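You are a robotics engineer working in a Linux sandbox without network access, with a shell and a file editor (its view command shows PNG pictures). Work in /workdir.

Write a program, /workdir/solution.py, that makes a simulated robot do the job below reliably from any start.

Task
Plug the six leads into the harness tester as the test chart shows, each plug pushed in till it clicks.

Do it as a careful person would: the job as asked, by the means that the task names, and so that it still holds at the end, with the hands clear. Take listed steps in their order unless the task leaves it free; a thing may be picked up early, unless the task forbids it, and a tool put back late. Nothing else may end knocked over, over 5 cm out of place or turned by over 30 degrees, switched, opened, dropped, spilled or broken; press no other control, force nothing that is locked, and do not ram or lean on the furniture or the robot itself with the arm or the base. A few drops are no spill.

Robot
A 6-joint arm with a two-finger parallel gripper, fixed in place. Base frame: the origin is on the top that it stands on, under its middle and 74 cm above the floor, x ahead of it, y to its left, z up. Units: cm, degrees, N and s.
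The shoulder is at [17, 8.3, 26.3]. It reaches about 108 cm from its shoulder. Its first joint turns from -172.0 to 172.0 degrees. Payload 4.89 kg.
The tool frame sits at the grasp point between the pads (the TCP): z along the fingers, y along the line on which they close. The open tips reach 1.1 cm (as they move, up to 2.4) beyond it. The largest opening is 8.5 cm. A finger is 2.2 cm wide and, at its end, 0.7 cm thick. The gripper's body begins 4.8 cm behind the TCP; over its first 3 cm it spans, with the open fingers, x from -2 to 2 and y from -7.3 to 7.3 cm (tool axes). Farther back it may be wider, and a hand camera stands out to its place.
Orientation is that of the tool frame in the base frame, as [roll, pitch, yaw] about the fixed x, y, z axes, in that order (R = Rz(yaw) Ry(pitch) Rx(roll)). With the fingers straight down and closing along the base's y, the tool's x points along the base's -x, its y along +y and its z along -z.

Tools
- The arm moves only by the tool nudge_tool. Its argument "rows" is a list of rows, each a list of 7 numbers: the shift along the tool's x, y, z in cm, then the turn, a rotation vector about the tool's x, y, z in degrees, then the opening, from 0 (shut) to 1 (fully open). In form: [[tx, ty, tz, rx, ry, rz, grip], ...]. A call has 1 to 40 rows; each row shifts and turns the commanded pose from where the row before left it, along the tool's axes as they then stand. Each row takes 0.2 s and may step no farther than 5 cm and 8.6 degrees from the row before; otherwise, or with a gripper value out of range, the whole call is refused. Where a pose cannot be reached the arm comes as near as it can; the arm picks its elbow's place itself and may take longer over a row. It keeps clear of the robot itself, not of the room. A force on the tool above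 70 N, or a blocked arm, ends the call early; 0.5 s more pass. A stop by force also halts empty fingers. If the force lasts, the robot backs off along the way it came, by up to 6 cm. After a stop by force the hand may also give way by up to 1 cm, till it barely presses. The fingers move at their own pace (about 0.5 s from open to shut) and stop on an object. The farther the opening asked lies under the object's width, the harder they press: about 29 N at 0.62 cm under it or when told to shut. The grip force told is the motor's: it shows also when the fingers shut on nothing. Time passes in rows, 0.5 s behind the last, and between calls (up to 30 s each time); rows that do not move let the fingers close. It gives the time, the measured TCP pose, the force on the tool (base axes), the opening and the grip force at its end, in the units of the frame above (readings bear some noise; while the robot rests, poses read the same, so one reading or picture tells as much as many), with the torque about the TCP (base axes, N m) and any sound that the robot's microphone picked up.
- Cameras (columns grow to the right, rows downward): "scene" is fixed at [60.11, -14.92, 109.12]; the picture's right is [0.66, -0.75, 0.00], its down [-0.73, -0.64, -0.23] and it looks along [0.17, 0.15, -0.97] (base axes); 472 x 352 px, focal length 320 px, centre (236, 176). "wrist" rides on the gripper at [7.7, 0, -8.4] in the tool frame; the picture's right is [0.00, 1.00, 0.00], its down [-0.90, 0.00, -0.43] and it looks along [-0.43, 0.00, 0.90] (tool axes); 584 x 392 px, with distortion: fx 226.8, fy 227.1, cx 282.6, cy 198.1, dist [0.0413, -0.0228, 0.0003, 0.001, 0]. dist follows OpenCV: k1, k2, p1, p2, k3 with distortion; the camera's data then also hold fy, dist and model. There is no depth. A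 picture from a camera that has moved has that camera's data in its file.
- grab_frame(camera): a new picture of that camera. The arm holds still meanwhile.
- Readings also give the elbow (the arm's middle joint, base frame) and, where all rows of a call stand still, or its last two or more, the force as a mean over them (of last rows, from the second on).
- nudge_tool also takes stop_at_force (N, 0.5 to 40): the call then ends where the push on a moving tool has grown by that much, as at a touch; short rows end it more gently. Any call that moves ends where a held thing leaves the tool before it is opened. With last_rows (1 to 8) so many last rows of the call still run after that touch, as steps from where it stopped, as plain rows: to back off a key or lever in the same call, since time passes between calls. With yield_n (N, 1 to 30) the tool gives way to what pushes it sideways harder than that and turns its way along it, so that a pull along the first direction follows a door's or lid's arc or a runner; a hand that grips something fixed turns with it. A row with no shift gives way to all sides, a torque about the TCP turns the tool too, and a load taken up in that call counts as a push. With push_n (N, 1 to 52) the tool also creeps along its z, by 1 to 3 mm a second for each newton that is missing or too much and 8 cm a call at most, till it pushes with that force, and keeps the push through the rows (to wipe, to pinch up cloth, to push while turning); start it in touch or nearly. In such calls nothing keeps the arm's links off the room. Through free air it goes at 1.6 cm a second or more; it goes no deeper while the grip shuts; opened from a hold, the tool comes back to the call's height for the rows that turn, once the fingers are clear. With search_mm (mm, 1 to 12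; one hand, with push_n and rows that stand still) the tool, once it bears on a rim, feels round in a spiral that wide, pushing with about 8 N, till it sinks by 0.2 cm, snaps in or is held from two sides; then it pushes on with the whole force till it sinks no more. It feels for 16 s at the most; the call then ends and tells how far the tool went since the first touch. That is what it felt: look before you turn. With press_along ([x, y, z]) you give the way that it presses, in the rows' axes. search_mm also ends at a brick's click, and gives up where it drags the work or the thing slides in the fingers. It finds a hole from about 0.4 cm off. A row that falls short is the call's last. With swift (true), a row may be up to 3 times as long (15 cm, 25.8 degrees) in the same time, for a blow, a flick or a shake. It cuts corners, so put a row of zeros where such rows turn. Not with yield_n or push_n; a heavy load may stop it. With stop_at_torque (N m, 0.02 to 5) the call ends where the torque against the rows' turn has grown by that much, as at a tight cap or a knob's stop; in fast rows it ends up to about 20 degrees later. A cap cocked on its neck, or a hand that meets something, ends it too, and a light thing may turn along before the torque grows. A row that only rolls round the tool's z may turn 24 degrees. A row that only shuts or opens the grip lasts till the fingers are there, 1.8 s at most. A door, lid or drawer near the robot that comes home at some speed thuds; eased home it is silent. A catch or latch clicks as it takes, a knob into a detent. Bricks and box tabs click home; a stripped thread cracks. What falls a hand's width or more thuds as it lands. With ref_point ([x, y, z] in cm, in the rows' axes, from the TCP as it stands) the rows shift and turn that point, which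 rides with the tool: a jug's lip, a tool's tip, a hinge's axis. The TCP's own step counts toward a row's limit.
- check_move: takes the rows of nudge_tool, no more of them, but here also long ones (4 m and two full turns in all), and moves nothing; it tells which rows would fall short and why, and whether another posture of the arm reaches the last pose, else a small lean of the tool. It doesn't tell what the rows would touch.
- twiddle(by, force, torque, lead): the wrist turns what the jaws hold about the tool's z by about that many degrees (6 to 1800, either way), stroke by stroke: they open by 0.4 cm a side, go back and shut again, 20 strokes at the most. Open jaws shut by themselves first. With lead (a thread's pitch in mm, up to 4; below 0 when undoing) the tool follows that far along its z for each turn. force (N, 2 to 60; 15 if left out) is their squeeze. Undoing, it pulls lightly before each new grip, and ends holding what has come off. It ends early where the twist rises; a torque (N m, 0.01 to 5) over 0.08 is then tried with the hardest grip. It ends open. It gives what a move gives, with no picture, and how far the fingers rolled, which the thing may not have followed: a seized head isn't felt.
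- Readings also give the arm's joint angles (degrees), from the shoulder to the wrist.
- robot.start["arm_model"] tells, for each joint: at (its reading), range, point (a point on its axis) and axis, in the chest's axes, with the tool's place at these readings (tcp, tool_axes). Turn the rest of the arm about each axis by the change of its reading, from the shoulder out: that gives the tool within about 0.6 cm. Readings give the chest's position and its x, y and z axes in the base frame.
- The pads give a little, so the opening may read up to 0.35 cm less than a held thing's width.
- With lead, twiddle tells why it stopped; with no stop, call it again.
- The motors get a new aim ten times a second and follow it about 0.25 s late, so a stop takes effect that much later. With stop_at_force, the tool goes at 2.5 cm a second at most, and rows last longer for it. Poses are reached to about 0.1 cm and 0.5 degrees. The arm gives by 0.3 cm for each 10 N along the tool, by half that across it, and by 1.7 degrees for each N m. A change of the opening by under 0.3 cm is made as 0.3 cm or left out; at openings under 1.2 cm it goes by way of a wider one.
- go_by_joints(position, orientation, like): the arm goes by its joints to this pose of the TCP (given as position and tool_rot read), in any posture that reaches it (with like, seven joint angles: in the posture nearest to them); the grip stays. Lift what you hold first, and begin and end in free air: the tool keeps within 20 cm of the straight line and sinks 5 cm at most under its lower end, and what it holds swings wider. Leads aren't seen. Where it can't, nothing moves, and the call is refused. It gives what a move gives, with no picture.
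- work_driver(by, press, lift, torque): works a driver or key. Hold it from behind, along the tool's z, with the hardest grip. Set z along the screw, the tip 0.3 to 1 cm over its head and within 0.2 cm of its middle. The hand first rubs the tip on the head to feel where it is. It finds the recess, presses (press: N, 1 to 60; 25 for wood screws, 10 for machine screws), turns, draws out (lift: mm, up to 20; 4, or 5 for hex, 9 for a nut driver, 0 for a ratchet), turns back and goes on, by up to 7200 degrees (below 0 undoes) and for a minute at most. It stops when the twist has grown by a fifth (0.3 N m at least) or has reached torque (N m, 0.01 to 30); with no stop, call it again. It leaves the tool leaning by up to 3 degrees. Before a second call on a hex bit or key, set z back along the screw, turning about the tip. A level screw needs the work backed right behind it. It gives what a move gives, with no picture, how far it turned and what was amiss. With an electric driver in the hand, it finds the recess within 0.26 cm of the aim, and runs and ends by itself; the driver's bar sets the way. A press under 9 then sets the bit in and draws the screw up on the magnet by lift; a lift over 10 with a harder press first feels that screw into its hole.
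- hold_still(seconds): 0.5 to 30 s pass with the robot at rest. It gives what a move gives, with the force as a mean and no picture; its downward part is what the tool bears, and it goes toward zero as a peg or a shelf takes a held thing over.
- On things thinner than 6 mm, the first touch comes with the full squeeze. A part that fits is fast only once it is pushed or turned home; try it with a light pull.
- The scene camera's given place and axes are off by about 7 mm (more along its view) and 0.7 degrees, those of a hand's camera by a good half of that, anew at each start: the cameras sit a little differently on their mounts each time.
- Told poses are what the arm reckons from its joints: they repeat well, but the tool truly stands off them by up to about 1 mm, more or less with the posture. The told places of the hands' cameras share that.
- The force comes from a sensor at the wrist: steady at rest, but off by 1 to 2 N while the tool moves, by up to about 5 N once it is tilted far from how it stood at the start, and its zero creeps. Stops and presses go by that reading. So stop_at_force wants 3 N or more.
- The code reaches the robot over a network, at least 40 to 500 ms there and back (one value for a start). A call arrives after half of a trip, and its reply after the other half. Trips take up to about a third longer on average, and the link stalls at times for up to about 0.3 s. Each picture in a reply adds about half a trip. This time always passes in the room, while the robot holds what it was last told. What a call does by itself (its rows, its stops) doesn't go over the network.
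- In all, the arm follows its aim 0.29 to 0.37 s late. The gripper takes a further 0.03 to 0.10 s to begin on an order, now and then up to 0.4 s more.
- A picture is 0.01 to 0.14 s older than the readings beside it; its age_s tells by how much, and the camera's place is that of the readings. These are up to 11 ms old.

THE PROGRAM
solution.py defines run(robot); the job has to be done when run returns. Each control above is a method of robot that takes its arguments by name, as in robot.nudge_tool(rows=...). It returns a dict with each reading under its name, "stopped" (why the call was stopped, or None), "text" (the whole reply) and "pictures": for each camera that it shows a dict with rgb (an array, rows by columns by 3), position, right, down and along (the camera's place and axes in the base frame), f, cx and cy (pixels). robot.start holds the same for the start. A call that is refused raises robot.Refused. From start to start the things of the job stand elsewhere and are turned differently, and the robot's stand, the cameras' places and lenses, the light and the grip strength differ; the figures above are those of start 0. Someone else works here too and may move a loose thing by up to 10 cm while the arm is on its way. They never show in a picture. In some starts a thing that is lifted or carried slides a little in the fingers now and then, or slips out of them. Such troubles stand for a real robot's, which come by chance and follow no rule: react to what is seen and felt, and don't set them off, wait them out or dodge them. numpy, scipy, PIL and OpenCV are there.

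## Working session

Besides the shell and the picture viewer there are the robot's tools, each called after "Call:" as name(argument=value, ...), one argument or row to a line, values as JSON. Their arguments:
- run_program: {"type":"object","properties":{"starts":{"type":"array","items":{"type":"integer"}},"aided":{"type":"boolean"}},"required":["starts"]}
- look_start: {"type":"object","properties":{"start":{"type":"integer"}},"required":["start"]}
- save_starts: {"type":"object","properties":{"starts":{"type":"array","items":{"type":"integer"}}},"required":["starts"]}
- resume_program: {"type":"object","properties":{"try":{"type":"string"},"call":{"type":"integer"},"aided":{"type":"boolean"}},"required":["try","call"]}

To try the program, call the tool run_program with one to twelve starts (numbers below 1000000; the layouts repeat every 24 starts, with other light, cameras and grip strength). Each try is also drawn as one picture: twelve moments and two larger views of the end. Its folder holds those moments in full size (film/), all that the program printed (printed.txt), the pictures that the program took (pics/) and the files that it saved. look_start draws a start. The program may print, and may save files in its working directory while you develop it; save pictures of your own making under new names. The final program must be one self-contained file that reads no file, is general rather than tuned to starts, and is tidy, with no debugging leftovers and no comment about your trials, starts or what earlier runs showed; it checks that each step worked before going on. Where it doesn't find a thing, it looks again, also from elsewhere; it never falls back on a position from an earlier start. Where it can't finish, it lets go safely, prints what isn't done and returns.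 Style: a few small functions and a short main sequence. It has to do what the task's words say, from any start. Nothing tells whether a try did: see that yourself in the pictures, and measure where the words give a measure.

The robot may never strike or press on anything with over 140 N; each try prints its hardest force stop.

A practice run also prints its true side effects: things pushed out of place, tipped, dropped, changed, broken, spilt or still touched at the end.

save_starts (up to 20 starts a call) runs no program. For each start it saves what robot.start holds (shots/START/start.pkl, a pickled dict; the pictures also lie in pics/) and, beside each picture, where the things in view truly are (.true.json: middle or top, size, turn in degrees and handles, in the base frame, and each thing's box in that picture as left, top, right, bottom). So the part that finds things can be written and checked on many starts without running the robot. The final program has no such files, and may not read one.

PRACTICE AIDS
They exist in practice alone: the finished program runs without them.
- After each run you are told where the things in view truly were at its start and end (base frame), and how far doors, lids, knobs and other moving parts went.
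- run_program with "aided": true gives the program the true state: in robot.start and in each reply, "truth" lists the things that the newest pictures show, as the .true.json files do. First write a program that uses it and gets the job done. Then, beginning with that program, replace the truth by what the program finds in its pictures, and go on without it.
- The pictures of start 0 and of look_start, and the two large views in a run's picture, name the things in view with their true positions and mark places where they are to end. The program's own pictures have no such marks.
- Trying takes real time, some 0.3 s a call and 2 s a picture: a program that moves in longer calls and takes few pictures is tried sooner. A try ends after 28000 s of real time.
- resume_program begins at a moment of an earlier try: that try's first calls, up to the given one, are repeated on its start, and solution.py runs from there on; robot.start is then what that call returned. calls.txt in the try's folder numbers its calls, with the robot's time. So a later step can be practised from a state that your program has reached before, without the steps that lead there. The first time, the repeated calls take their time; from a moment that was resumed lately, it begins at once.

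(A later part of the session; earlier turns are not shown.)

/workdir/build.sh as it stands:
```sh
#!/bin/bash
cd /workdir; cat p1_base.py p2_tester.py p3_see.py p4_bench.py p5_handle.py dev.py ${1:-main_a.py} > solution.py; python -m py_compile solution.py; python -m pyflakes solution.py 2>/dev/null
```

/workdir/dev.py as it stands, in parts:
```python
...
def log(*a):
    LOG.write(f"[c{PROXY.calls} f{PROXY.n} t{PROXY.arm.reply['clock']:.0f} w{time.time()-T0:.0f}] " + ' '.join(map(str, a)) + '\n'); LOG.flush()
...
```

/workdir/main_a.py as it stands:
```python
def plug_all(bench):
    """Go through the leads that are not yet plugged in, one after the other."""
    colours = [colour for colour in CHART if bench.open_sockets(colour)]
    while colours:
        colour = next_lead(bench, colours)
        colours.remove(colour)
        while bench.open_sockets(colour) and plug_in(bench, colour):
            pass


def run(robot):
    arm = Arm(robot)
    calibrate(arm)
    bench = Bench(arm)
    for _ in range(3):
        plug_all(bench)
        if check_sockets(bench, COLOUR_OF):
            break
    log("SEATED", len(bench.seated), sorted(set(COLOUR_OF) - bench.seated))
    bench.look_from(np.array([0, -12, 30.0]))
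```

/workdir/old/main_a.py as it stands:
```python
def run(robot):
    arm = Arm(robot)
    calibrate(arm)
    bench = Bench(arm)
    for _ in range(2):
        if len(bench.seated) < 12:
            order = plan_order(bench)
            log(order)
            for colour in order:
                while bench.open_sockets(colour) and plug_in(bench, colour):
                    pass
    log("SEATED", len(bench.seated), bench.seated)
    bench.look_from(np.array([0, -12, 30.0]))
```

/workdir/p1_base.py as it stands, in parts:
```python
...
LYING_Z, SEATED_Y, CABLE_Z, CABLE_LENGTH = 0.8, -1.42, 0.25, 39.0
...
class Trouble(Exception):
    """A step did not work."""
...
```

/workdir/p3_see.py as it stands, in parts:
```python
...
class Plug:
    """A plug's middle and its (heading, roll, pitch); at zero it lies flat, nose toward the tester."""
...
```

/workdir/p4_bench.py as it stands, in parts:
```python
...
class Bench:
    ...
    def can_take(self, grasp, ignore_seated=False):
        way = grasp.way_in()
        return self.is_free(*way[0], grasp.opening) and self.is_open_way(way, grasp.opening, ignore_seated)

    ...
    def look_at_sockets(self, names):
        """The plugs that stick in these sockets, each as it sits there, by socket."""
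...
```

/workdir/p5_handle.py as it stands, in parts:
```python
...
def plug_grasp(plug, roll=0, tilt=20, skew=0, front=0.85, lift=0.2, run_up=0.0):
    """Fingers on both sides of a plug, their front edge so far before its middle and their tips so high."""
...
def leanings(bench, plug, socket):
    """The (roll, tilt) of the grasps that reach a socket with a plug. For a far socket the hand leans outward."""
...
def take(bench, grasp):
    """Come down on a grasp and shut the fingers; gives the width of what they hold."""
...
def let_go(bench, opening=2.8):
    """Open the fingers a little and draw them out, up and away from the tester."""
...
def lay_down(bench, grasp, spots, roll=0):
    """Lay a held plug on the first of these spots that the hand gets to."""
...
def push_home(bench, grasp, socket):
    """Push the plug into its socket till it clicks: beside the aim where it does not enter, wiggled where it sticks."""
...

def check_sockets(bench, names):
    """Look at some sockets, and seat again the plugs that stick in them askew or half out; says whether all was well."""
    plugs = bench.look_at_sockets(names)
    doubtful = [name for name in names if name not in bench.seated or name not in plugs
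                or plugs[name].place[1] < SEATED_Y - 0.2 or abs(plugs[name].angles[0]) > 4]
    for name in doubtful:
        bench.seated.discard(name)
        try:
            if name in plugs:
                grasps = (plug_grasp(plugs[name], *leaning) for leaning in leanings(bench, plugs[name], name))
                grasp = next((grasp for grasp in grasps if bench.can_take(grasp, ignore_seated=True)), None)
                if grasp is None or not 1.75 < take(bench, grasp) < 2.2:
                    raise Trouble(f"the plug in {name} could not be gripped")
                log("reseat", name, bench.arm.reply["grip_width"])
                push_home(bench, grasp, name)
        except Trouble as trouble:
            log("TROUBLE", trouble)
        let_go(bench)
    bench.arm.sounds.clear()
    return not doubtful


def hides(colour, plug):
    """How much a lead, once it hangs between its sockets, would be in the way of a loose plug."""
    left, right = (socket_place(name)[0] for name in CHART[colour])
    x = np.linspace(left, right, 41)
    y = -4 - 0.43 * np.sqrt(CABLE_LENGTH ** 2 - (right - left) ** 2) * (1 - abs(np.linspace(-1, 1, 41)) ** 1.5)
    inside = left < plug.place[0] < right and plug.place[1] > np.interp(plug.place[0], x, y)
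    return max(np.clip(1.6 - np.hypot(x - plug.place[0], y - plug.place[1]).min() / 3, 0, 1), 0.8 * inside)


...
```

```bash
cd /workdir; python - <<'E'
s=open('p5_handle.py').read()
a=s.index("def check_sockets"); b=s.index("def hides")
s=s[:a]+'''def reseat(bench, plug, socket):
    """Grip a plug that sticks in its socket, draw it back and push it home anew."""
    grasps = (plug_grasp(plug, *leaning) for leaning in leanings(bench, plug, socket))
    grasp = next((grasp for grasp in grasps if bench.can_take(grasp, ignore_seated=True)), None)
    if grasp is None or not 1.75 < take(bench, grasp) < 2.2:
        raise Trouble(f"the plug in {socket} could not be gripped")
    log("reseat", socket, bench.arm.reply["grip_width"])
    try:
        push_home(bench, grasp, socket)
    except Trouble:
        lay_down(bench, grasp, [Plug(plug.colour, np.array([0.6 * plug.place[0], -21, LYING_Z]), np.zeros(3))])
        raise


def check_sockets(bench, names):
    """Look at some sockets, and seat again the plugs that stick in them askew or half out; says whether all was well."""
    plugs = bench.look_at_sockets(names)
    doubtful = [name for name in names if name not in bench.seated or name not in plugs
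                or plugs[name].place[1] < SEATED_Y - 0.2 or abs(plugs[name].angles[0]) > 4]
    bench.seated -= set(doubtful) - set(plugs)
    for name in set(doubtful) & set(plugs):
        bench.seated.discard(name)
        try:
            reseat(bench, plugs[name], name)
        except Trouble as trouble:
            log("TROUBLE", trouble)
        let_go(bench)
    bench.arm.sounds.clear()
    return not doubtful


'''+s[b:]
open('p5_handle.py','w').write(s)
E
./build.sh
```

```text
(no output)
```

Call:
run_program(
  starts=[8,10],
  aided=true,
)

```text
start 8: the program ran to its end; ended at 1157 s after 606 calls; force stops 0; side effects: none; picture: runs/016_start8/film.png
truly, at the start (base frame, cm): red lead middle [51.8, -3.5, 0.4]; red plug middle [46.1, -14.5, 0.8], turned 139.0 degrees; red plug middle [41.9, -10.9, 0.8], turned 139.0 degrees; blue lead middle [73.7, -41.4, 0.3]; blue plug middle [70.6, -53.4, 0.8], turned 152.0 degrees; blue plug middle [65.6, -50.8, 0.8], turned 152.0 degrees; yellow lead middle [41.2, 20.7, 0.3]; yellow plug middle [36.9, 9.1, 0.8], turned 146.0 degrees; yellow plug middle [32.2, 12.2, 0.8], turned 146.0 degrees; white lead middle [74.4, -12.7, 0.4]; white plug middle [71.9, -24.8, 0.8], turned 155.0 degrees; white plug middle [66.8, -22.5, 0.9], turned 157.0 degrees; orange lead middle [62.7, -18.9, 0.3]; orange plug middle [52.6, -26.2, 0.8], turned 113.0 degrees; orange plug middle [50.4, -21.1, 0.8], turned 113.0 degrees; black lead middle [51.4, 1.1, 0.4]
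truly, at the end (base frame, cm): red lead middle [58.1, -22.7, 2.5]; red plug middle [63.9, -40.0, 4.6], turned 136.0 degrees; red plug middle [41.2, -17.3, 4.6], turned 135.0 degrees; blue lead middle [60.2, -22.0, 2.5]; blue plug middle [61.0, -37.1, 4.6], turned 135.0 degrees; blue plug middle [44.1, -20.3, 4.6], turned 135.0 degrees; yellow lead middle [52.1, -16.8, 2.8]; yellow plug middle [58.0, -34.1, 4.6], turned 135.0 degrees; yellow plug middle [35.2, -11.4, 4.6], turned 135.0 degrees; white lead middle [49.5, -13.9, 2.9]; white plug middle [55.0, -31.1, 4.6], turned 136.0 degrees; white plug middle [32.2, -8.4, 4.6], turned 135.0 degrees; orange lead middle [46.3, -11.8, 2.4]; orange plug middle [52.0, -28.2, 4.6], turned 135.0 degrees; orange plug middle [29.3, -5.4, 4.6], turned 135.0 degrees; black lead middle [52.7, -14.4, 2.5]

start 10: the program ran to its end; ended at 1029 s after 525 calls; force stops 0; side effects: none; picture: runs/016_start10/film.png
truly, at the start (base frame, cm): red lead middle [74.7, 4.6, 0.4]; red plug middle [77.8, 16.6, 0.8], turned -26.0 degrees; red plug middle [82.7, 14.1, 0.8], turned -28.0 degrees; blue lead middle [44.6, 2.7, 0.3]; blue plug middle [42.6, 15.0, 0.8], turned -4.0 degrees; blue plug middle [48.2, 14.6, 0.8], turned -4.0 degrees; yellow lead middle [102.3, -2.5, 0.3]; yellow plug middle [104.0, 9.8, 0.8], turned -21.0 degrees; yellow plug middle [109.2, 7.8, 0.8], turned -21.0 degrees; white lead middle [58.7, -4.3, 0.3]; white plug middle [53.3, 6.8, 0.8], turned 13.0 degrees; white plug middle [58.7, 8.1, 0.8], turned 13.0 degrees; orange lead middle [76.6, -4.4, 0.4]; orange plug middle [70.1, 6.5, 0.8], turned 21.0 degrees; orange plug middle [72.8, 6.5, 1.2], turned 36.0 degrees; black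 lead middle [92.1, -2.8, 0.3]
truly, at the end (base frame, cm): red lead middle [68.0, 10.2, 2.2]; red plug middle [51.5, 18.1, 4.6], turned 1.0 degrees; red plug middle [83.7, 18.1, 4.6], turned 0.0 degrees; blue lead middle [67.7, 7.7, 2.4]; blue plug middle [55.7, 18.1, 4.6], turned 0.0 degrees; blue plug middle [79.5, 18.1, 4.6], turned 0.0 degrees; yellow lead middle [76.4, 10.0, 3.3]; yellow plug middle [59.9, 18.1, 4.6], turned 0.0 degrees; yellow plug middle [92.1, 18.1, 4.6], turned 0.0 degrees; white lead middle [80.3, 9.8, 3.3]; white plug middle [64.1, 18.1, 4.6], turned 0.0 degrees; white plug middle [96.3, 18.1, 4.6], turned 0.0 degrees; orange lead middle [80.2, 5.4, 2.3]; orange plug middle [91.6, -2.8, 1.1], turned -14.0 degrees; orange plug middle [68.3, 18.1, 4.6], turned 1.0 degrees; black lead middle [82.2, 7.9, 2.4]
```

```bash
cd /workdir; cat > lg.sh <<'E'
#!/bin/bash
# compact log: lg.sh RUNDIR
sed 's/ w[0-9]*\]/]/; s/ \+/ /g; s/\[ /[/g; s/ \]/]/g; s/TRUE d/T/; s/tilt /t/; s/yaw /y/; s/np.float64//g' /workdir/runs/$1/log.txt | awk '!/ socket [AB].* 0\.[789][0-9]* / || S' S=$2 | cut -c1-${W:-150}
E
chmod +x lg.sh; ./lg.sh 016_start10 1
```

```text
[c27 f10 t32] {'red': ([(7, -5, -29), (2, -3, -26)], 'orange'), 'blue': ([(-33, -5, -4), (-28, -5, -4)],), 'yellow': ([(33, -12, -21), (28, -10, -21)]
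[c33 f13 t41] plug red A1 [1.72 -2.9 0.8] [-26.8 0. 0.] 0.83 0.34 T[-0.02 0.08 -0.] y-26 t90 z [0.0, 1.6]
[c37 f13 t49] grasp [-12.8 0. 42.] 3.31 run-up 0 0.34 1.88
[c38 f14 t49] hold 1.88 slid 0.1 0.77 T[0.04 0.24 0.03] y-12 t90 z [0.0, 1.6]
[c41 f15 t69] hold 1.88 slid 0.11 0.79 T[-0.02 0.21 0.11] y0 t90 z [5.1, 6.7]
[c43 f15 t76] push A1 0 0 (0, 0, 0) [-0.06 0.86 -0.1] 1.88 ['snap'] True
[c51 f18 t85] plug red B2 [4.17 -7.78 0.8] [-58.3 0. 0.] 0.84 0.09 T[-0.06 0.17 -0.] y-58 t90 z [0.0, 1.6]
[c55 f18 t94] grasp [-58.3 0. 22.] 2.75 run-up 0 0.09 1.91
[c56 f19 t94] hold 1.91 slid -0.08 0.78 T[-0.07 0. 0.02] y-59 t90 z [0.0, 1.6]
[c58 f20 t101] hold 1.91 slid -0.12 0.75 T[0.01 0.01 -0.03] y-1 t90 z [5.1, 6.8]
[c60 f20 t108] push B2 0 0 (0, 0, 0) [-0.09 0.75 -0.06] 1.88 ['snap'] True
[c68 f23 t118] {'blue': ([(-28, -5, -4), (-33, -5, -4)],), 'yellow': ([(33, -12, -21), (28, -10, -21)],), 'white': ([(-23, -13, -7), (-19, -12, -11)],
[c74 f26 t128] plug black A6 [12.28 -10.52 0.8] [4.4 0. 0.] 0.81 0.06 
[c78 f26 t135] grasp [4.4 0. 32.] 2.75 run-up 0 0.06 1.88
[c79 f27 t135] hold 1.88 slid -0.05 0.78 
[c81 f28 t150] hold 1.88 slid 0.03 0.78 
[c83 f28 t156] push A6 0 0 (0, 0, 0) [-0.07 0.81 -0.06] 1.88 ['snap'] True
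[c91 f31 t165] plug black B3 [17.47 -10.12 0.8] [-50.5 0. 0.] 0.82 0.05 
[c95 f31 t174] grasp [-50.5 0. 32.] 2.75 run-up 0 0.05 1.91
[c96 f32 t174] hold 1.91 slid 0.02 0.66 
[c98 f33 t182] hold 1.91 slid 0.04 0.79 
[c100 f33 t189] push B3 0 0 (0, 0, 0) [-0.1 0.9 -0.03] 1.91 ['snap'] True
[c108 f36 t199] {'blue': ([(-28, -5, -3), (-33, -5, -4)],), 'yellow': ([(33, -12, -21), (28, -10, -21)],), 'white': ([(-23, -13, -7), (-18, -12, -11)]
[c114 f39 t209] plug yellow A3 [27.98 -9.68 0.8] [-20.8 0. 0.] 0.89 0.1 T[-0.07 0.07 -0.] y-21 t90 z [0.0, 1.6]
[c118 f39 t217] grasp [-20.8 0. 42.] 2.75 run-up 0 0.1 1.88
[c119 f40 t217] hold 1.88 slid 0.05 0.75 T[0.03 0.16 -0.08] y-21 t90 z [0.0, 1.6]
[c122 f41 t244] hold 1.88 slid -0.01 0.8 T[-0.03 0.1 -0.05] y0 t90 z [4.9, 6.5]
[c124 f41 t250] push A3 0 0 (0, 0, 0) [-0.08 0.83 0.02] 1.88 ['snap'] True
[c132 f44 t262] plug yellow B4 [9.91 -19.83 0.8] [-77.3 0. 0.] 0.88 0.14 T[-0. 0.12 -0.] y-77 t90 z [0.0, 1.6]
[c136 f44 t271] grasp [-77.3 0. 32.] 2.75 run-up 0 0.14 1.88
[c137 f45 t271] hold 1.88 slid -0.03 0.75 T[-0.03 0. 0.1] y-77 t90 z [0.0, 1.6]
[c139 f46 t281] hold 1.91 slid -0.09 0.77 T[-0.04 0.02 0.06] y0 t90 z [5.2, 6.8]
[c141 f46 t287] push B4 0 0 (0, 0, 0) [-0.07 -0.01 -0.11] 1.88 [] True
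[c143 f46 t291] push B4 0 0.3 (0, 0, 0) [0.06 -0.1 0.27] 1.88 [] True
[c145 f46 t297] push B4 0 -0.3 (0, 0, 0) [-0.09 0.81 -0.14] 1.88 ['snap'] True
[c153 f49 t307] {'blue': ([(-33, -5, -4), (-28, -5, -4)],), 'white': ([(-23, -13, -7), (-19, -12, -10)],), 'orange': ([(-15, -14, 100), (-12, -20, 136
[c159 f52 t314] plug white B5 [-18.42 -12.37 0.8] [-11.8 0. 0.] 0.88 0.97 T[-0.07 0.04 -0.] y-12 t90 z [0.0, 1.6]
[c163 f54 t320] pull white 0.21 0.06 [-19.5 -17.6 2.5] [-12. 0. 5.] lift 0.7 to [-19.4 -17.3 0.8] [-12. 0. 0.]
[c167 f54 t329] pinch 0.36
[c176 f57 t343] plug white B5 [-19.12 -16.91 0.8] [-12.1 0. 0.] 0.88 0.11 T[-0.07 -0.01 -0.] y-12 t90 z [0.0, 1.6]
[c180 f57 t352] grasp [-12.1 0. 22.] 2.75 run-up 0 0.11 1.88
[c181 f58 t352] hold 1.88 slid 0.01 0.8 T[0.07 0.04 0.01] y-12 t90 z [0.0, 1.6]
[c184 f59 t376] hold 1.88 slid -0.07 0.79 T[0.04 0.04 0.03] y0 t91 z [4.9, 6.6]
[c186 f59 t383] push B5 0 0 (0, 0, 0) [-0.07 0.76 -0.07] 1.88 ['snap'] True
[c196 f63 t395] plug white A4 [-8.32 -24.46 0.8] [101. 0. 0.] 0.81 0.49 T[-0.06 0.04 -0.] y99 t90 z [0.0, 1.6]
[c201 f63 t408] grasp [101. 0. 10.] 2.75 run-up 2 0.49 1.88
[c202 f64 t408] hold 1.88 slid -0.56 0.68 T[0.47 0.1 -0.04] y101 t90 z [0.0, 1.6]
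[c204 f65 t420] hold 1.91 slid -0.13 0.6 T[0.01 0.11 -0.04] y0 t90 z [5.0, 6.6]
[c206 f65 t426] push A4 0 0 (0, 0, 0) [-0.09 0.66 -0.02] 1.91 ['snap'] True
[c214 f68 t436] {'blue': ([(-33, -5, -4), (-28, -5, -4)],), 'orange': ([(-6, -21, 178), (-15, -14, 101)], 'yellow', 'white', 'red')}
[c220 f71 t445] plug orange B6 [-14.77 -14.12 0.8] [100.1 0. 0.] 0.86 0.42 T[-0.02 0.09 -0.] y100 t89 z [0.0, 1.6]
[c225 f71 t458] grasp [100.1 -9. 15.] 2.75 run-up 4 0.42 2.01
[c226 f72 t458] hold 2.01 slid -0.0 0.71 T[-0.08 -0.05 0.02] y101 t89 z [0.0, 1.6]
[c229 f73 t482] hold 2.01 slid 0.0 0.74 T[-0.09 0.11 0.01] y2 t90 z [4.9, 6.5]
[c231 f73 t489] push B6 0 0 (0, 0, 0) [0.03 0.77 -0.08] 2.01 ['snap'] True
[c241 f77 t501] plug orange A5 [1.46 -29.05 0.8] [179.7 0. 0.] 0.86 0.13 T[-0.04 0.13 -0.] y-180 t90 z [0.0, 1.6]
[c245 f77 t513] grasp [179.7 0. 32.] 2.75 run-up 0 0.13 1.88
[c246 f78 t513] hold 1.88 slid -0.01 0.81 T[0.04 0.14 0.] y-180 t90 z [0.0, 1.6]
[c248 f79 t527] hold 1.91 slid -0.15 0.8 T[0. -0.04 0.01] y1 t90 z [5.0, 6.6]
[c250 f79 t533] push A5 0 0 (0, 0, 0) [-0.08 0.84 -0.07] 1.88 ['snap'] True
[c258 f82 t544] {'blue': ([(-33, -5, -3), (-28, -5, -4)],)}
[c264 f85 t553] plug blue B1 [-27.78 -4.94 0.8] [-4.2 0. 0.] 0.87 0.07 T[-0.11 0.1 -0.] y-4 t90 z [0.0, 1.6]
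[c268 f85 t560] grasp [-4.2 -0. 32.] 2.75 run-up 0 0.07 1.88
[c269 f86 t560] hold 1.88 slid -0.05 0.76 T[-0.01 0.11 -0.03] y-4 t90 z [0.0, 1.6]
[c272 f87 t582] hold 1.88 slid 0.07 0.76 T[0.03 0.19 0.01] y0 t90 z [4.9, 6.5]
[c274 f87 t589] push B1 0 0 (0, 0, 0) [-0.09 0.82 -0.03] 1.88 ['snap'] True
[c284 f91 t601] plug blue A2 [-19.31 -14.6 0.8] [67.8 0. 0.] 0.89 0.03 T[-0.08 0.07 -0.] y68 t90 z [0.0, 1.6]
[c288 f91 t610] grasp [67.8 0. 22.] 2.75 run-up 0 0.03 1.91
[c289 f92 t610] hold 1.91 slid -0.01 0.81 T[-0.1 0.03 -0.02] y67 t90 z [0.0, 1.6]
[c291 f93 t618] hold 1.91 slid -0.01 0.78 T[0.03 0.14 -0.02] y0 t90 z [5.0, 6.6]
[c293 f93 t624] push A2 0 0 (0, 0, 0) [-0.08 0.8 -0.03] 1.88 ['snap'] True
[c299 f95 t630] socket A1 [0. -0.13 0.] [0.9 0. 0.] 0.67 T[-0.1 0.22 -0.05] y1 t90 z [3.8, 5.4]
[c299 f95 t630] socket A2 [-0.01 -0.21 0.] [-0.3 0. 0.] 0.71 T[-0.09 0.3 -0.05] y0 t90 z [3.8, 5.4]
[c301 f96 t632] socket A3 [-0.04 -0.2 0.] [0.7 0. 0.] 0.73 T[-0.06 0.29 -0.05] y0 t90 z [3.8, 5.4]
[c301 f96 t632] socket A4 [-0.02 -0.24 0.] [0.5 0. 0.] 0.63 T[-0.07 0.34 -0.05] y0 t90 z [3.8, 5.4]
[c303 f97 t634] socket A5 [-0.06 -0.23 0.] [0.9 0. 0.] 0.7 T[-0.04 0.33 -0.05] y0 t90 z [3.8, 5.4]
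[c303 f97 t634] socket A6 [-0.02 -0.01 0.] [-0.1 0. 0.] 0.66 
[c305 f98 t636] socket B1 [-0.05 -0.15 0.] [0.1 0. 0.] 0.71 T[-0.05 0.25 -0.05] y0 t90 z [3.8, 5.4]
[c305 f98 t636] socket B2 [-0.04 -0.16 0.] [0.4 0. 0.] 0.68 T[-0.06 0.27 -0.05] y0 t90 z [3.8, 5.4]
[c307 f99 t638] socket B3 [-0.04 -0.01 0.] [0.7 0. 0.] 0.66 
[c307 f99 t638] socket B4 [-0.04 -0.25 0.] [0.2 0. 0.] 0.74 T[-0.06 0.36 -0.05] y0 t90 z [3.8, 5.4]
[c309 f100 t640] socket B5 [-0.01 -0.25 0.] [-0.8 0. 0.] 0.56 T[-0.08 0.36 -0.05] y0 t90 z [3.8, 5.4]
[c309 f100 t640] socket B6 [-0.02 -0.19 0.] [-0.3 0. 0.] 0.6 T[-0.08 0.31 -0.05] y0 t89 z [3.8, 5.5]
[c313 f100 t648] reseat B4 1.91
[c314 f100 t648] ['heard: pop']
[c315 f100 t653] push B4 0 0 (0, 0, 0) [-0.07 0.54 -0.02] 1.91 ['snap'] True
[c321 f100 t664] reseat A4 1.91
[c322 f100 t664] ['heard: pop']
[c323 f100 t669] push A4 0 0 (0, 0, 0) [-0.1 0.5 -0.02] 1.88 ['snap'] True
[c329 f100 t679] reseat B5 1.91
[c330 f100 t679] ['heard: pop']
[c331 f100 t685] push B5 0 0 (0, 0, 0) [-0.03 0.56 0.02] 1.91 ['snap'] True
[c337 f100 t696] reseat A2 1.91
[c338 f100 t696] ['heard: pop']
[c339 f100 t701] push A2 0 0 (0, 0, 0) [-0.09 0.64 -0.04] 1.91 ['snap'] True
[c345 f100 t710] reseat A5 1.91
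[c346 f100 t710] ['heard: pop']
[c347 f100 t716] push A5 0 0 (0, 0, 0) [-0.08 0.56 0.01] 1.88 ['snap'] True
[c353 f102 t722] socket A1 [0.01 -0.15 0.] [0.3 0. 0.] 0.68 T[-0.11 0.24 -0.05] y1 t90 z [3.8, 5.4]
[c353 f102 t722] socket A2 [-0.01 -0.18 0.] [0.4 0. 0.] 0.72 T[-0.09 0.27 -0.05] y0 t90 z [3.8, 5.4]
[c355 f103 t724] socket A3 [-0.02 -0.21 0.] [0.5 0. 0.] 0.74 T[-0.08 0.3 -0.05] y0 t90 z [3.8, 5.4]
[c355 f103 t724] socket A4 [0.01 -0.22 0.] [-0.4 0. 0.] 0.63 T[-0.1 0.31 -0.05] y0 t90 z [3.8, 5.4]
[c357 f104 t726] socket A5 [-0.01 -0.3 0.] [-0.4 0. 0.] 0.7 T[-0.09 0.4 -0.05] y0 t90 z [3.8, 5.4]
[c357 f104 t726] socket A6 [-0.01 0.04 0.] [-0.3 0. 0.] 0.63 
[c359 f105 t728] socket B1 [-0.02 -0.15 0.] [-0.4 0. 0.] 0.71 T[-0.08 0.26 -0.05] y0 t90 z [3.8, 5.4]
[c359 f105 t728] socket B2 [-0.01 -0.14 0.] [0.2 0. 0.] 0.69 T[-0.09 0.24 -0.05] y0 t90 z [3.8, 5.4]
[c361 f106 t730] socket B3 [-0.02 0.01 0.] [0.2 0. 0.] 0.68 
[c361 f106 t730] socket B4 [-0.01 -0.21 0.] [-0.1 0. 0.] 0.73 T[-0.08 0.32 -0.05] y0 t90 z [3.8, 5.4]
[c363 f107 t732] socket B5 [0. -0.19 0.] [-0.8 0. 0.] 0.54 T[-0.1 0.3 -0.05] y0 t90 z [3.8, 5.4]
[c363 f107 t732] socket B6 [-0.04 -0.22 0.] [-0.3 0. 0.] 0.6 T[-0.06 0.33 -0.05] y0 t89 z [3.8, 5.5]
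[c367 f107 t739] reseat B4 1.91
[c368 f107 t739] ['heard: pop']
[c369 f107 t745] push B4 0 0 (0, 0, 0) [-0.07 0.62 -0.08] 1.91 ['snap'] True
[c375 f107 t755] reseat A4 1.91
[c376 f107 t755] ['heard: pop']
[c377 f107 t760] push A4 0 0 (0, 0, 0) [-0.08 0.67 0.03] 1.88 ['snap'] True
[c383 f107 t771] reseat B6 2.01
[c384 f107 t771] ['heard: pop']
[c385 f107 t777] push B6 0 0 (0, 0, 0) [-0.01 0.62 -0.02] 1.95 ['snap'] True
[c391 f107 t787] reseat A5 1.91
[c392 f107 t787] ['heard: pop']
[c393 f107 t792] push A5 0 0 (0, 0, 0) [-0.05 0.56 -0.05] 1.91 ['snap'] True
[c399 f107 t801] reseat A3 1.91
[c400 f107 t801] ['heard: pop']
[c401 f107 t807] push A3 0 0 (0, 0, 0) [-0.07 0.66 -0.02] 1.91 ['snap'] True
[c409 f110 t817] {'white': ([],)}
[c433 f122 t849] plug white B5 [20.25 -2.79 4.55] [-2.3 0. 3.4] 0.48 0.22 T[-0.05 1.48 0.05] y0 t90 z [3.8, 5.4]
[c437 f122 t857] grasp [-2.3 0. 25.4] 2.75 run-up 0 0.22 0.69
[c437 f122 t857] TROUBLE the white plug is not square in the fingers
[c444 f124 t867] socket B5 [-0.05 -0.24 0.] [-2. 0. 0.] 0.56 T[-0.05 0.35 -0.05] y-1 t90 z [3.8, 5.4]
[c448 f124 t873] reseat B5 1.91
[c449 f124 t873] ['heard: pop']
[c450 f124 t878] push B5 0 0 (0, 0, 0) [-0.03 0.57 -0.01] 1.91 ['snap'] True
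[c456 f126 t887] socket A1 [-0.01 -0.19 0.] [1.3 0. 0.] 0.66 T[-0.09 0.28 -0.05] y1 t90 z [3.8, 5.4]
[c456 f126 t887] socket A2 [-0.02 -0.21 0.] [0.6 0. 0.] 0.7 T[-0.07 0.3 -0.05] y0 t90 z [3.8, 5.4]
[c458 f127 t889] socket A3 [-0.07 -0.25 0.] [1.6 0. 0.] 0.73 T[-0.03 0.35 -0.05] y0 t90 z [3.8, 5.4]
[c458 f127 t889] socket A4 [-0.02 -0.21 0.] [0.7 0. 0.] 0.62 T[-0.08 0.31 -0.05] y0 t90 z [3.8, 5.4]
[c460 f128 t891] socket A5 [-0.01 -0.16 0.] [0.2 0. 0.] 0.7 T[-0.08 0.25 -0.05] y1 t90 z [3.8, 5.4]
[c460 f128 t891] socket A6 [-0.02 0.02 0.] [-0.4 0. 0.] 0.63 
[c462 f129 t893] socket B1 [-0.02 -0.15 0.] [-0.6 0. 0.] 0.71 T[-0.08 0.25 -0.05] y0 t90 z [3.8, 5.4]
[c462 f129 t893] socket B2 [0. -0.2 0.] [-0.7 0. 0.] 0.69 T[-0.1 0.3 -0.05] y0 t90 z [3.8, 5.4]
[c464 f130 t895] socket B3 [-0.06 0. 0.] [0.6 0. 0.] 0.69 
[c464 f130 t895] socket B4 [-0.02 -0.48 0.] [-0. 0. 0.] 0.75 T[-0.08 0.59 -0.05] y0 t90 z [3.8, 5.4]
[c466 f131 t898] socket B5 [-0. -0.21 0.] [-1. 0. 0.] 0.54 T[-0.09 0.32 -0.05] y0 t90 z [3.8, 5.4]
[c466 f131 t898] socket B6 [-0.02 -0.21 0.] [0.1 0. 0.] 0.61 T[-0.07 0.32 -0.05] y0 t89 z [3.8, 5.5]
[c470 f131 t904] reseat B4 1.91
[c471 f131 t904] ['heard: pop']
[c472 f131 t909] push B4 0 0 (0, 0, 0) [-0.05 0.37 -0.02] 1.91 ['snap'] True
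[c478 f131 t920] reseat A4 1.91
[c479 f131 t920] ['heard: pop']
[c480 f131 t925] push A4 0 0 (0, 0, 0) [-0.06 0.64 0.03] 1.88 ['snap'] True
[c486 f131 t935] reseat B6 2.01
[c487 f131 t935] ['heard: pop']
[c488 f131 t941] push B6 0 0 (0, 0, 0) [0.01 0.33 -0.05] 1.95 [] True
[c489 f131 t944] push B6 0 0 (0, 0, 6) [-0.05 0.29 0.01] 1.95 [] True
[c490 f131 t947] push B6 0 0 (0, 0, -6) [-0.02 0.23 -0.03] 2.01 [] True
[c492 f131 t952] push B6 0 0.3 (0, 0, 0) [-0. -0.18 0.27] 1.95 [] True
[c494 f131 t957] push B6 0 -0.3 (0, 0, 0) [0.07 -0.15 -0.25] 1.95 [] True
[c496 f131 t962] push B6 0.25 0 (0, 0, 0) [0.21 -0.15 -0.04] 1.91 [] True
[c498 f131 t966] push B6 -0.25 0 (0, 0, 0) [-0.07 0.01 0.01] 1.91 [] True
[c500 f131 t971] push B6 0 0.55 (0, 0, 0) [0.05 -0.13 0.51] 1.91 [] True
[c502 f131 t976] push B6 0 -0.55 (0, 0, 0) [0.05 -0.11 -0.57] 1.91 [] True
[c503 f131 t978] lay down [14.7 -21. 0.8] [0. 0. 0.] 0
[c505 f131 t992] TROUBLE the plug did not click into B6
[c511 f131 t1004] reseat A2 1.88
[c512 f131 t1004] ['heard: pop']
[c513 f131 t1009] push A2 0 0 (0, 0, 0) [-0.08 0.61 0.] 1.88 ['snap'] True
[c519 f131 t1018] reseat A3 1.91
[c520 f131 t1018] ['heard: pop']
[c521 f131 t1023] push A3 0 0 (0, 0, 0) [-0.11 0.55 -0.03] 1.88 ['snap'] True
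[c523 f131 t1027] SEATED 10 ['B5', 'B6']
```

```bash
cd /workdir && ls && wc -l p*.py dev.py main_a.py && cat p1_base.py
```

```text
__pycache__
build.sh
data.py
dev.py
edge.py
find0.py
geo0.py
geo1.py
geo2.py
lg.sh
lib0.py
main_a.py
main_x.py
old
p1_base.py
p2_tester.py
p3_see.py
p4_bench.py
p5_handle.py
pics
runs
seat.py
shots
solution.py
start0
stats.py
tm.py
tmp
tt.py
tv.py
vf.py
vm.py
  217 p1_base.py
  125 p2_tester.py
  240 p3_see.py
  150 p4_bench.py
  387 p5_handle.py
   54 dev.py
   20 main_a.py
 1193 total
"""Plug six leads into the harness tester as its test chart shows.

Lengths are in cm, angles in degrees. Work is planned in the tester's frame: its origin is on the
bench under the middle of the socket face, x runs from A1 to B6, y into the tester and z up.
"""
import functools
import itertools
import re
from dataclasses import dataclass, replace

import cv2
import numpy as np
from scipy.ndimage import gaussian_filter1d, map_coordinates
from scipy.optimize import least_squares
from scipy.spatial.transform import Rotation

CHART = {"red": ("A1", "B2"), "blue": ("A2", "B1"), "yellow": ("A3", "B4"),
         "white": ("A4", "B5"), "orange": ("A5", "B6"), "black": ("A6", "B3")}
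COLOUR_OF = {name: colour for colour, names in CHART.items() for name in names}

# The tester: its case, the two blue panels on its face and the sockets.
CASE_HALF, CASE_DEPTH, CASE_TOP = 28.0, 9.0, 10.3
PANEL_X, PANEL_Z = (1.3, 26.7), (2.46, 9.26)
SOCKET_FIRST, SOCKET_PITCH, SOCKET_Z = 3.5, 4.2, 4.65
BENCH_FRONT, BENCH_HALF = -32.0, 50.0

# A plug, from its middle: y points to the nose.
BODY = np.array(list(itertools.product((-0.96, 0.96), (-1.2, 1.4), (-0.8, 0.8))))
NOSE = np.array(list(itertools.product((-0.7, 0.7), (1.4, 2.25), (-0.5, 0.5))))
BOOT = np.array([(x * r, y, z * r) for y, r in ((-1.2, 0.4), (-2.6, 0.25)) for x in (-1, 1) for z in (-1, 1)])
NOSE_TIP = np.array([0.0, 2.25, 0.0])
LYING_Z, SEATED_Y, CABLE_Z, CABLE_LENGTH = 0.8, -1.42, 0.25, 39.0
CELL = 0.15

# The arm and its hand.
UPPER_ARM, FOREARM, SIDE_STEP, WRIST_STEP, HAND_LENGTH = 42.5, 39.2, 13.4, 10.0, 24.2
FULL_OPEN, TIP, PAD_HALF = 8.5, 2.4, 1.1
CAMERA = np.array([7.7, 0.0, -8.4])
UP = np.array([0.0, 0.0, 1.0])

# Getting about: a height clear of all leads, a pose that every other is reached from, and places to look from.
SAFE_Z, APPROACH, CARRY_Z = 8.5, 6.5, 8.0
HUB = (np.array([0.0, -20.0, 14.0]), np.array([0.0, 0.0, 25.0]))
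SURVEY = [(0, -19, 28), (-23, -19, 28), (23, -19, 28), (12, -27, 28), (-12, -27, 28), (-36, -10, 28), (36, -10, 28),
          (-12, -8, 22), (12, -8, 22)]

# Where a plug does not go in: offsets of its nose (x, z), and turns about its nose (heading, roll, pitch).
AIMS = [(0, 0), (0, 0.3), (0, -0.3), (0.25, 0), (-0.25, 0), (0, 0.55), (0, -0.55)]
WIGGLES = [(0, 0, 0), (0, 0, 6), (0, 0, -6), (4.5, 0, 0), (-4.5, 0, 0), (0, 6, 0), (0, -6, 0)]


class Trouble(Exception):
    """A step did not work."""


# ---------------------------------------------------------------- geometry

def turn(axes, angles):
    return Rotation.from_euler(axes, angles, degrees=True).as_matrix()


def corners(box):
    return np.array(list(itertools.product(*box)))


def wrap(angle):
    return (angle + 180.0) % 360.0 - 180.0


FINGERS_DOWN = np.array([[0.0, 1.0, 0.0], [1.0, 0.0, 0.0], [0.0, 0.0, -1.0]])


def hand_axes(angles):
    """Tool axes for (heading, roll, tilt); at zero the fingers hang down, camera toward the tester."""
    return turn("ZYX", angles) @ FINGERS_DOWN


def hand_angles(axes):
    return Rotation.from_matrix(axes @ FINGERS_DOWN.T).as_euler("ZYX", degrees=True)


def socket_place(name):
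    number = int(name[1])
    side, steps = (-1, 6 - number) if name[0] == "A" else (1, number - 1)
    return np.array([side * (SOCKET_FIRST + SOCKET_PITCH * steps), 0.0, SOCKET_Z])


@dataclass
class View:
    """A picture with its camera's place and axes (right, down, along) in some frame."""
    picture: dict
    place: np.ndarray
    axes: np.ndarray

    @classmethod
    def of(cls, picture, tester=(0, 0, 0), mount=(0,) * 6):
        """The view in the frame of a tester at (x, y, yaw), with the camera mount's error taken out."""
        axes = np.column_stack([picture["right"], picture["down"], picture["along"]])
        place = picture["position"] + axes @ mount[:3] - [tester[0], tester[1], 0]
        back = turn("z", -tester[2])
        return cls(picture, back @ place, back @ axes @ Rotation.from_rotvec(mount[3:], degrees=True).as_matrix())

    def pixels(self, points):
        pic = self.picture
        local = (points - self.place) @ self.axes
        x, y = np.moveaxis(local[..., :2] / np.maximum(local[..., 2:], 1e-3), -1, 0).clip(-3, 3)
        k1, k2, p1, p2, _ = pic.get("dist", np.zeros(5))
        r2 = np.minimum(x * x + y * y, 2.8)
        gain = 1 + k1 * r2 + k2 * r2 * r2
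        return np.stack([pic["f"] * (x * gain + 2 * p1 * x * y + p2 * (r2 + 2 * x * x)) + pic["cx"],
                         pic.get("fy", pic["f"]) * (y * gain + p1 * (r2 + 2 * y * y) + 2 * p2 * x * y) + pic["cy"]], -1)

    def sees(self, points, border=6):
        pixels = self.pixels(points)
        size = np.array(self.picture["rgb"].shape[1::-1])
        return ((pixels > border) & (pixels < size - border)).all(-1)

    def flatten(self, image, xs, ys, z):
        """The image as it falls on the level plane at height z."""
        x, y = np.meshgrid(xs, ys)
        pixels = self.pixels(np.stack([x, y, np.full_like(x, z)], -1)).astype(np.float32)
        return cv2.remap(image, pixels[..., 0], pixels[..., 1], cv2.INTER_LINEAR)


# ---------------------------------------------------------------- the arm

class Arm:
    """Moves and pictures in the tester's frame."""

    def __init__(self, robot):
        self.robot = robot
        self.reply = robot.start
        self.tester = np.zeros(3)
        self.mount = np.zeros(6)
        self.white = np.full(3, 180.0)
        self.hand = None
        self.opening = FULL_OPEN
        self.sounds = []
        self.shoulder = np.add(robot.start["chest position"], robot.start["arm_model"]["point"][0])

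    def pose(self):
        back = turn("z", -self.tester[2])
        place = back @ (np.array(self.reply["position"]) - [*self.tester[:2], 0])
        return place, hand_angles(back @ turn("xyz", self.reply["tool_rot"]))

    def in_reach(self, place, angles, margin=0.25):
        """Whether the arm takes this pose in its working posture, neither stretched nor folded too far."""
        forth = turn("z", self.tester[2])
        axes = forth @ hand_axes(angles)
        wrist = forth @ place + [*self.tester[:2], 0] - HAND_LENGTH * axes[:, 2] - self.shoulder
        radius = np.hypot(*wrist[:2])
        if radius < 2 * SIDE_STEP:
            return False
        swing = np.arctan2(wrist[1], wrist[0]) - np.arcsin(SIDE_STEP / radius)
        side = np.array([-np.sin(swing), np.cos(swing), 0.0])
        link = np.cross(axes[:, 2], side)
        link /= np.linalg.norm(link)
        span = np.linalg.norm(wrist - SIDE_STEP * side - WRIST_STEP * link)
        last_joint = np.degrees(np.arctan2(link @ axes[:, 1], -link @ axes[:, 0]))
        unwound = np.degrees(swing) + 90 - self.tester[2] - angles[0]
        return 17.5 < span < UPPER_ARM + FOREARM - margin and abs(unwound + wrap(last_joint - unwound)) < 171

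    def rows(self, path, step=4.0, swing=7.0):
        """Rows that lead from the present pose through the (place, angles) poses of a path."""
        place, angles = self.pose()
        rows = []
        for goal, goal_angles in path:
            shift, change = np.subtract(goal, place), np.subtract(goal_angles, angles)
            count = int(np.ceil(max(np.linalg.norm(shift) / step, np.abs(change).sum() / swing, 1e-6)))
            for _ in range(count):
                axes = hand_axes(angles)
                place, angles = place + shift / count, angles + change / count
                spin = Rotation.from_matrix(axes.T @ hand_axes(angles)).as_rotvec(degrees=True)
                rows.append([*(axes.T @ shift / count).tolist(), *spin.tolist(), self.opening / FULL_OPEN])
        return rows

    def call(self, control, **arguments):
        """Use one of the robot's controls, and note the clicks of plugs going in and coming out."""
        try:
            reply = getattr(self.robot, control)(**arguments)
        except self.robot.Refused as refusal:
            raise Trouble(f"a call was refused: {refusal}") from refusal
        self.sounds += re.findall("snap|pop", " ".join(re.findall("heard:.*", reply["text"])))
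        return reply

    def can_follow(self, path):
        return "would fall short" not in self.call("check_move", rows=self.rows(path, 8.0, 16.0)[:40])["text"]

    def move(self, *path, step=4.0, force=None):
        """Follow a path. With a force limit, say whether it got to the end; else it has to get there."""
        rows = self.rows(path, step)
        limit = {"stop_at_force": force} if force else {}
        for first in range(0, len(rows), 40):
            self.reply = self.call("nudge_tool", rows=rows[first:first + 40], **limit)
            if self.reply["stopped"]:
                break
        place, angles = self.pose()
        arrived = np.linalg.norm(place - path[-1][0]) < 0.8 and abs(wrap(angles - path[-1][1])).max() < 3
        if not force and not arrived:
            raise Trouble("the arm did not get to a pose")
        return arrived and not self.reply["stopped"]

    def shift(self, offset, **options):
        place, angles = self.pose()
        return self.move((place + offset, angles), **options)

    def grip(self, opening):
        self.opening = opening
        self.reply = self.call("nudge_tool", rows=[[0, 0, 0, 0, 0, 0, opening / FULL_OPEN]])
        return self.reply["grip_width"]

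    def picture(self, camera="wrist"):
        return self.call("grab_frame", camera=camera)["pictures"][camera]

    def look(self):
        return View.of(self.picture(), self.tester, self.mount)
```

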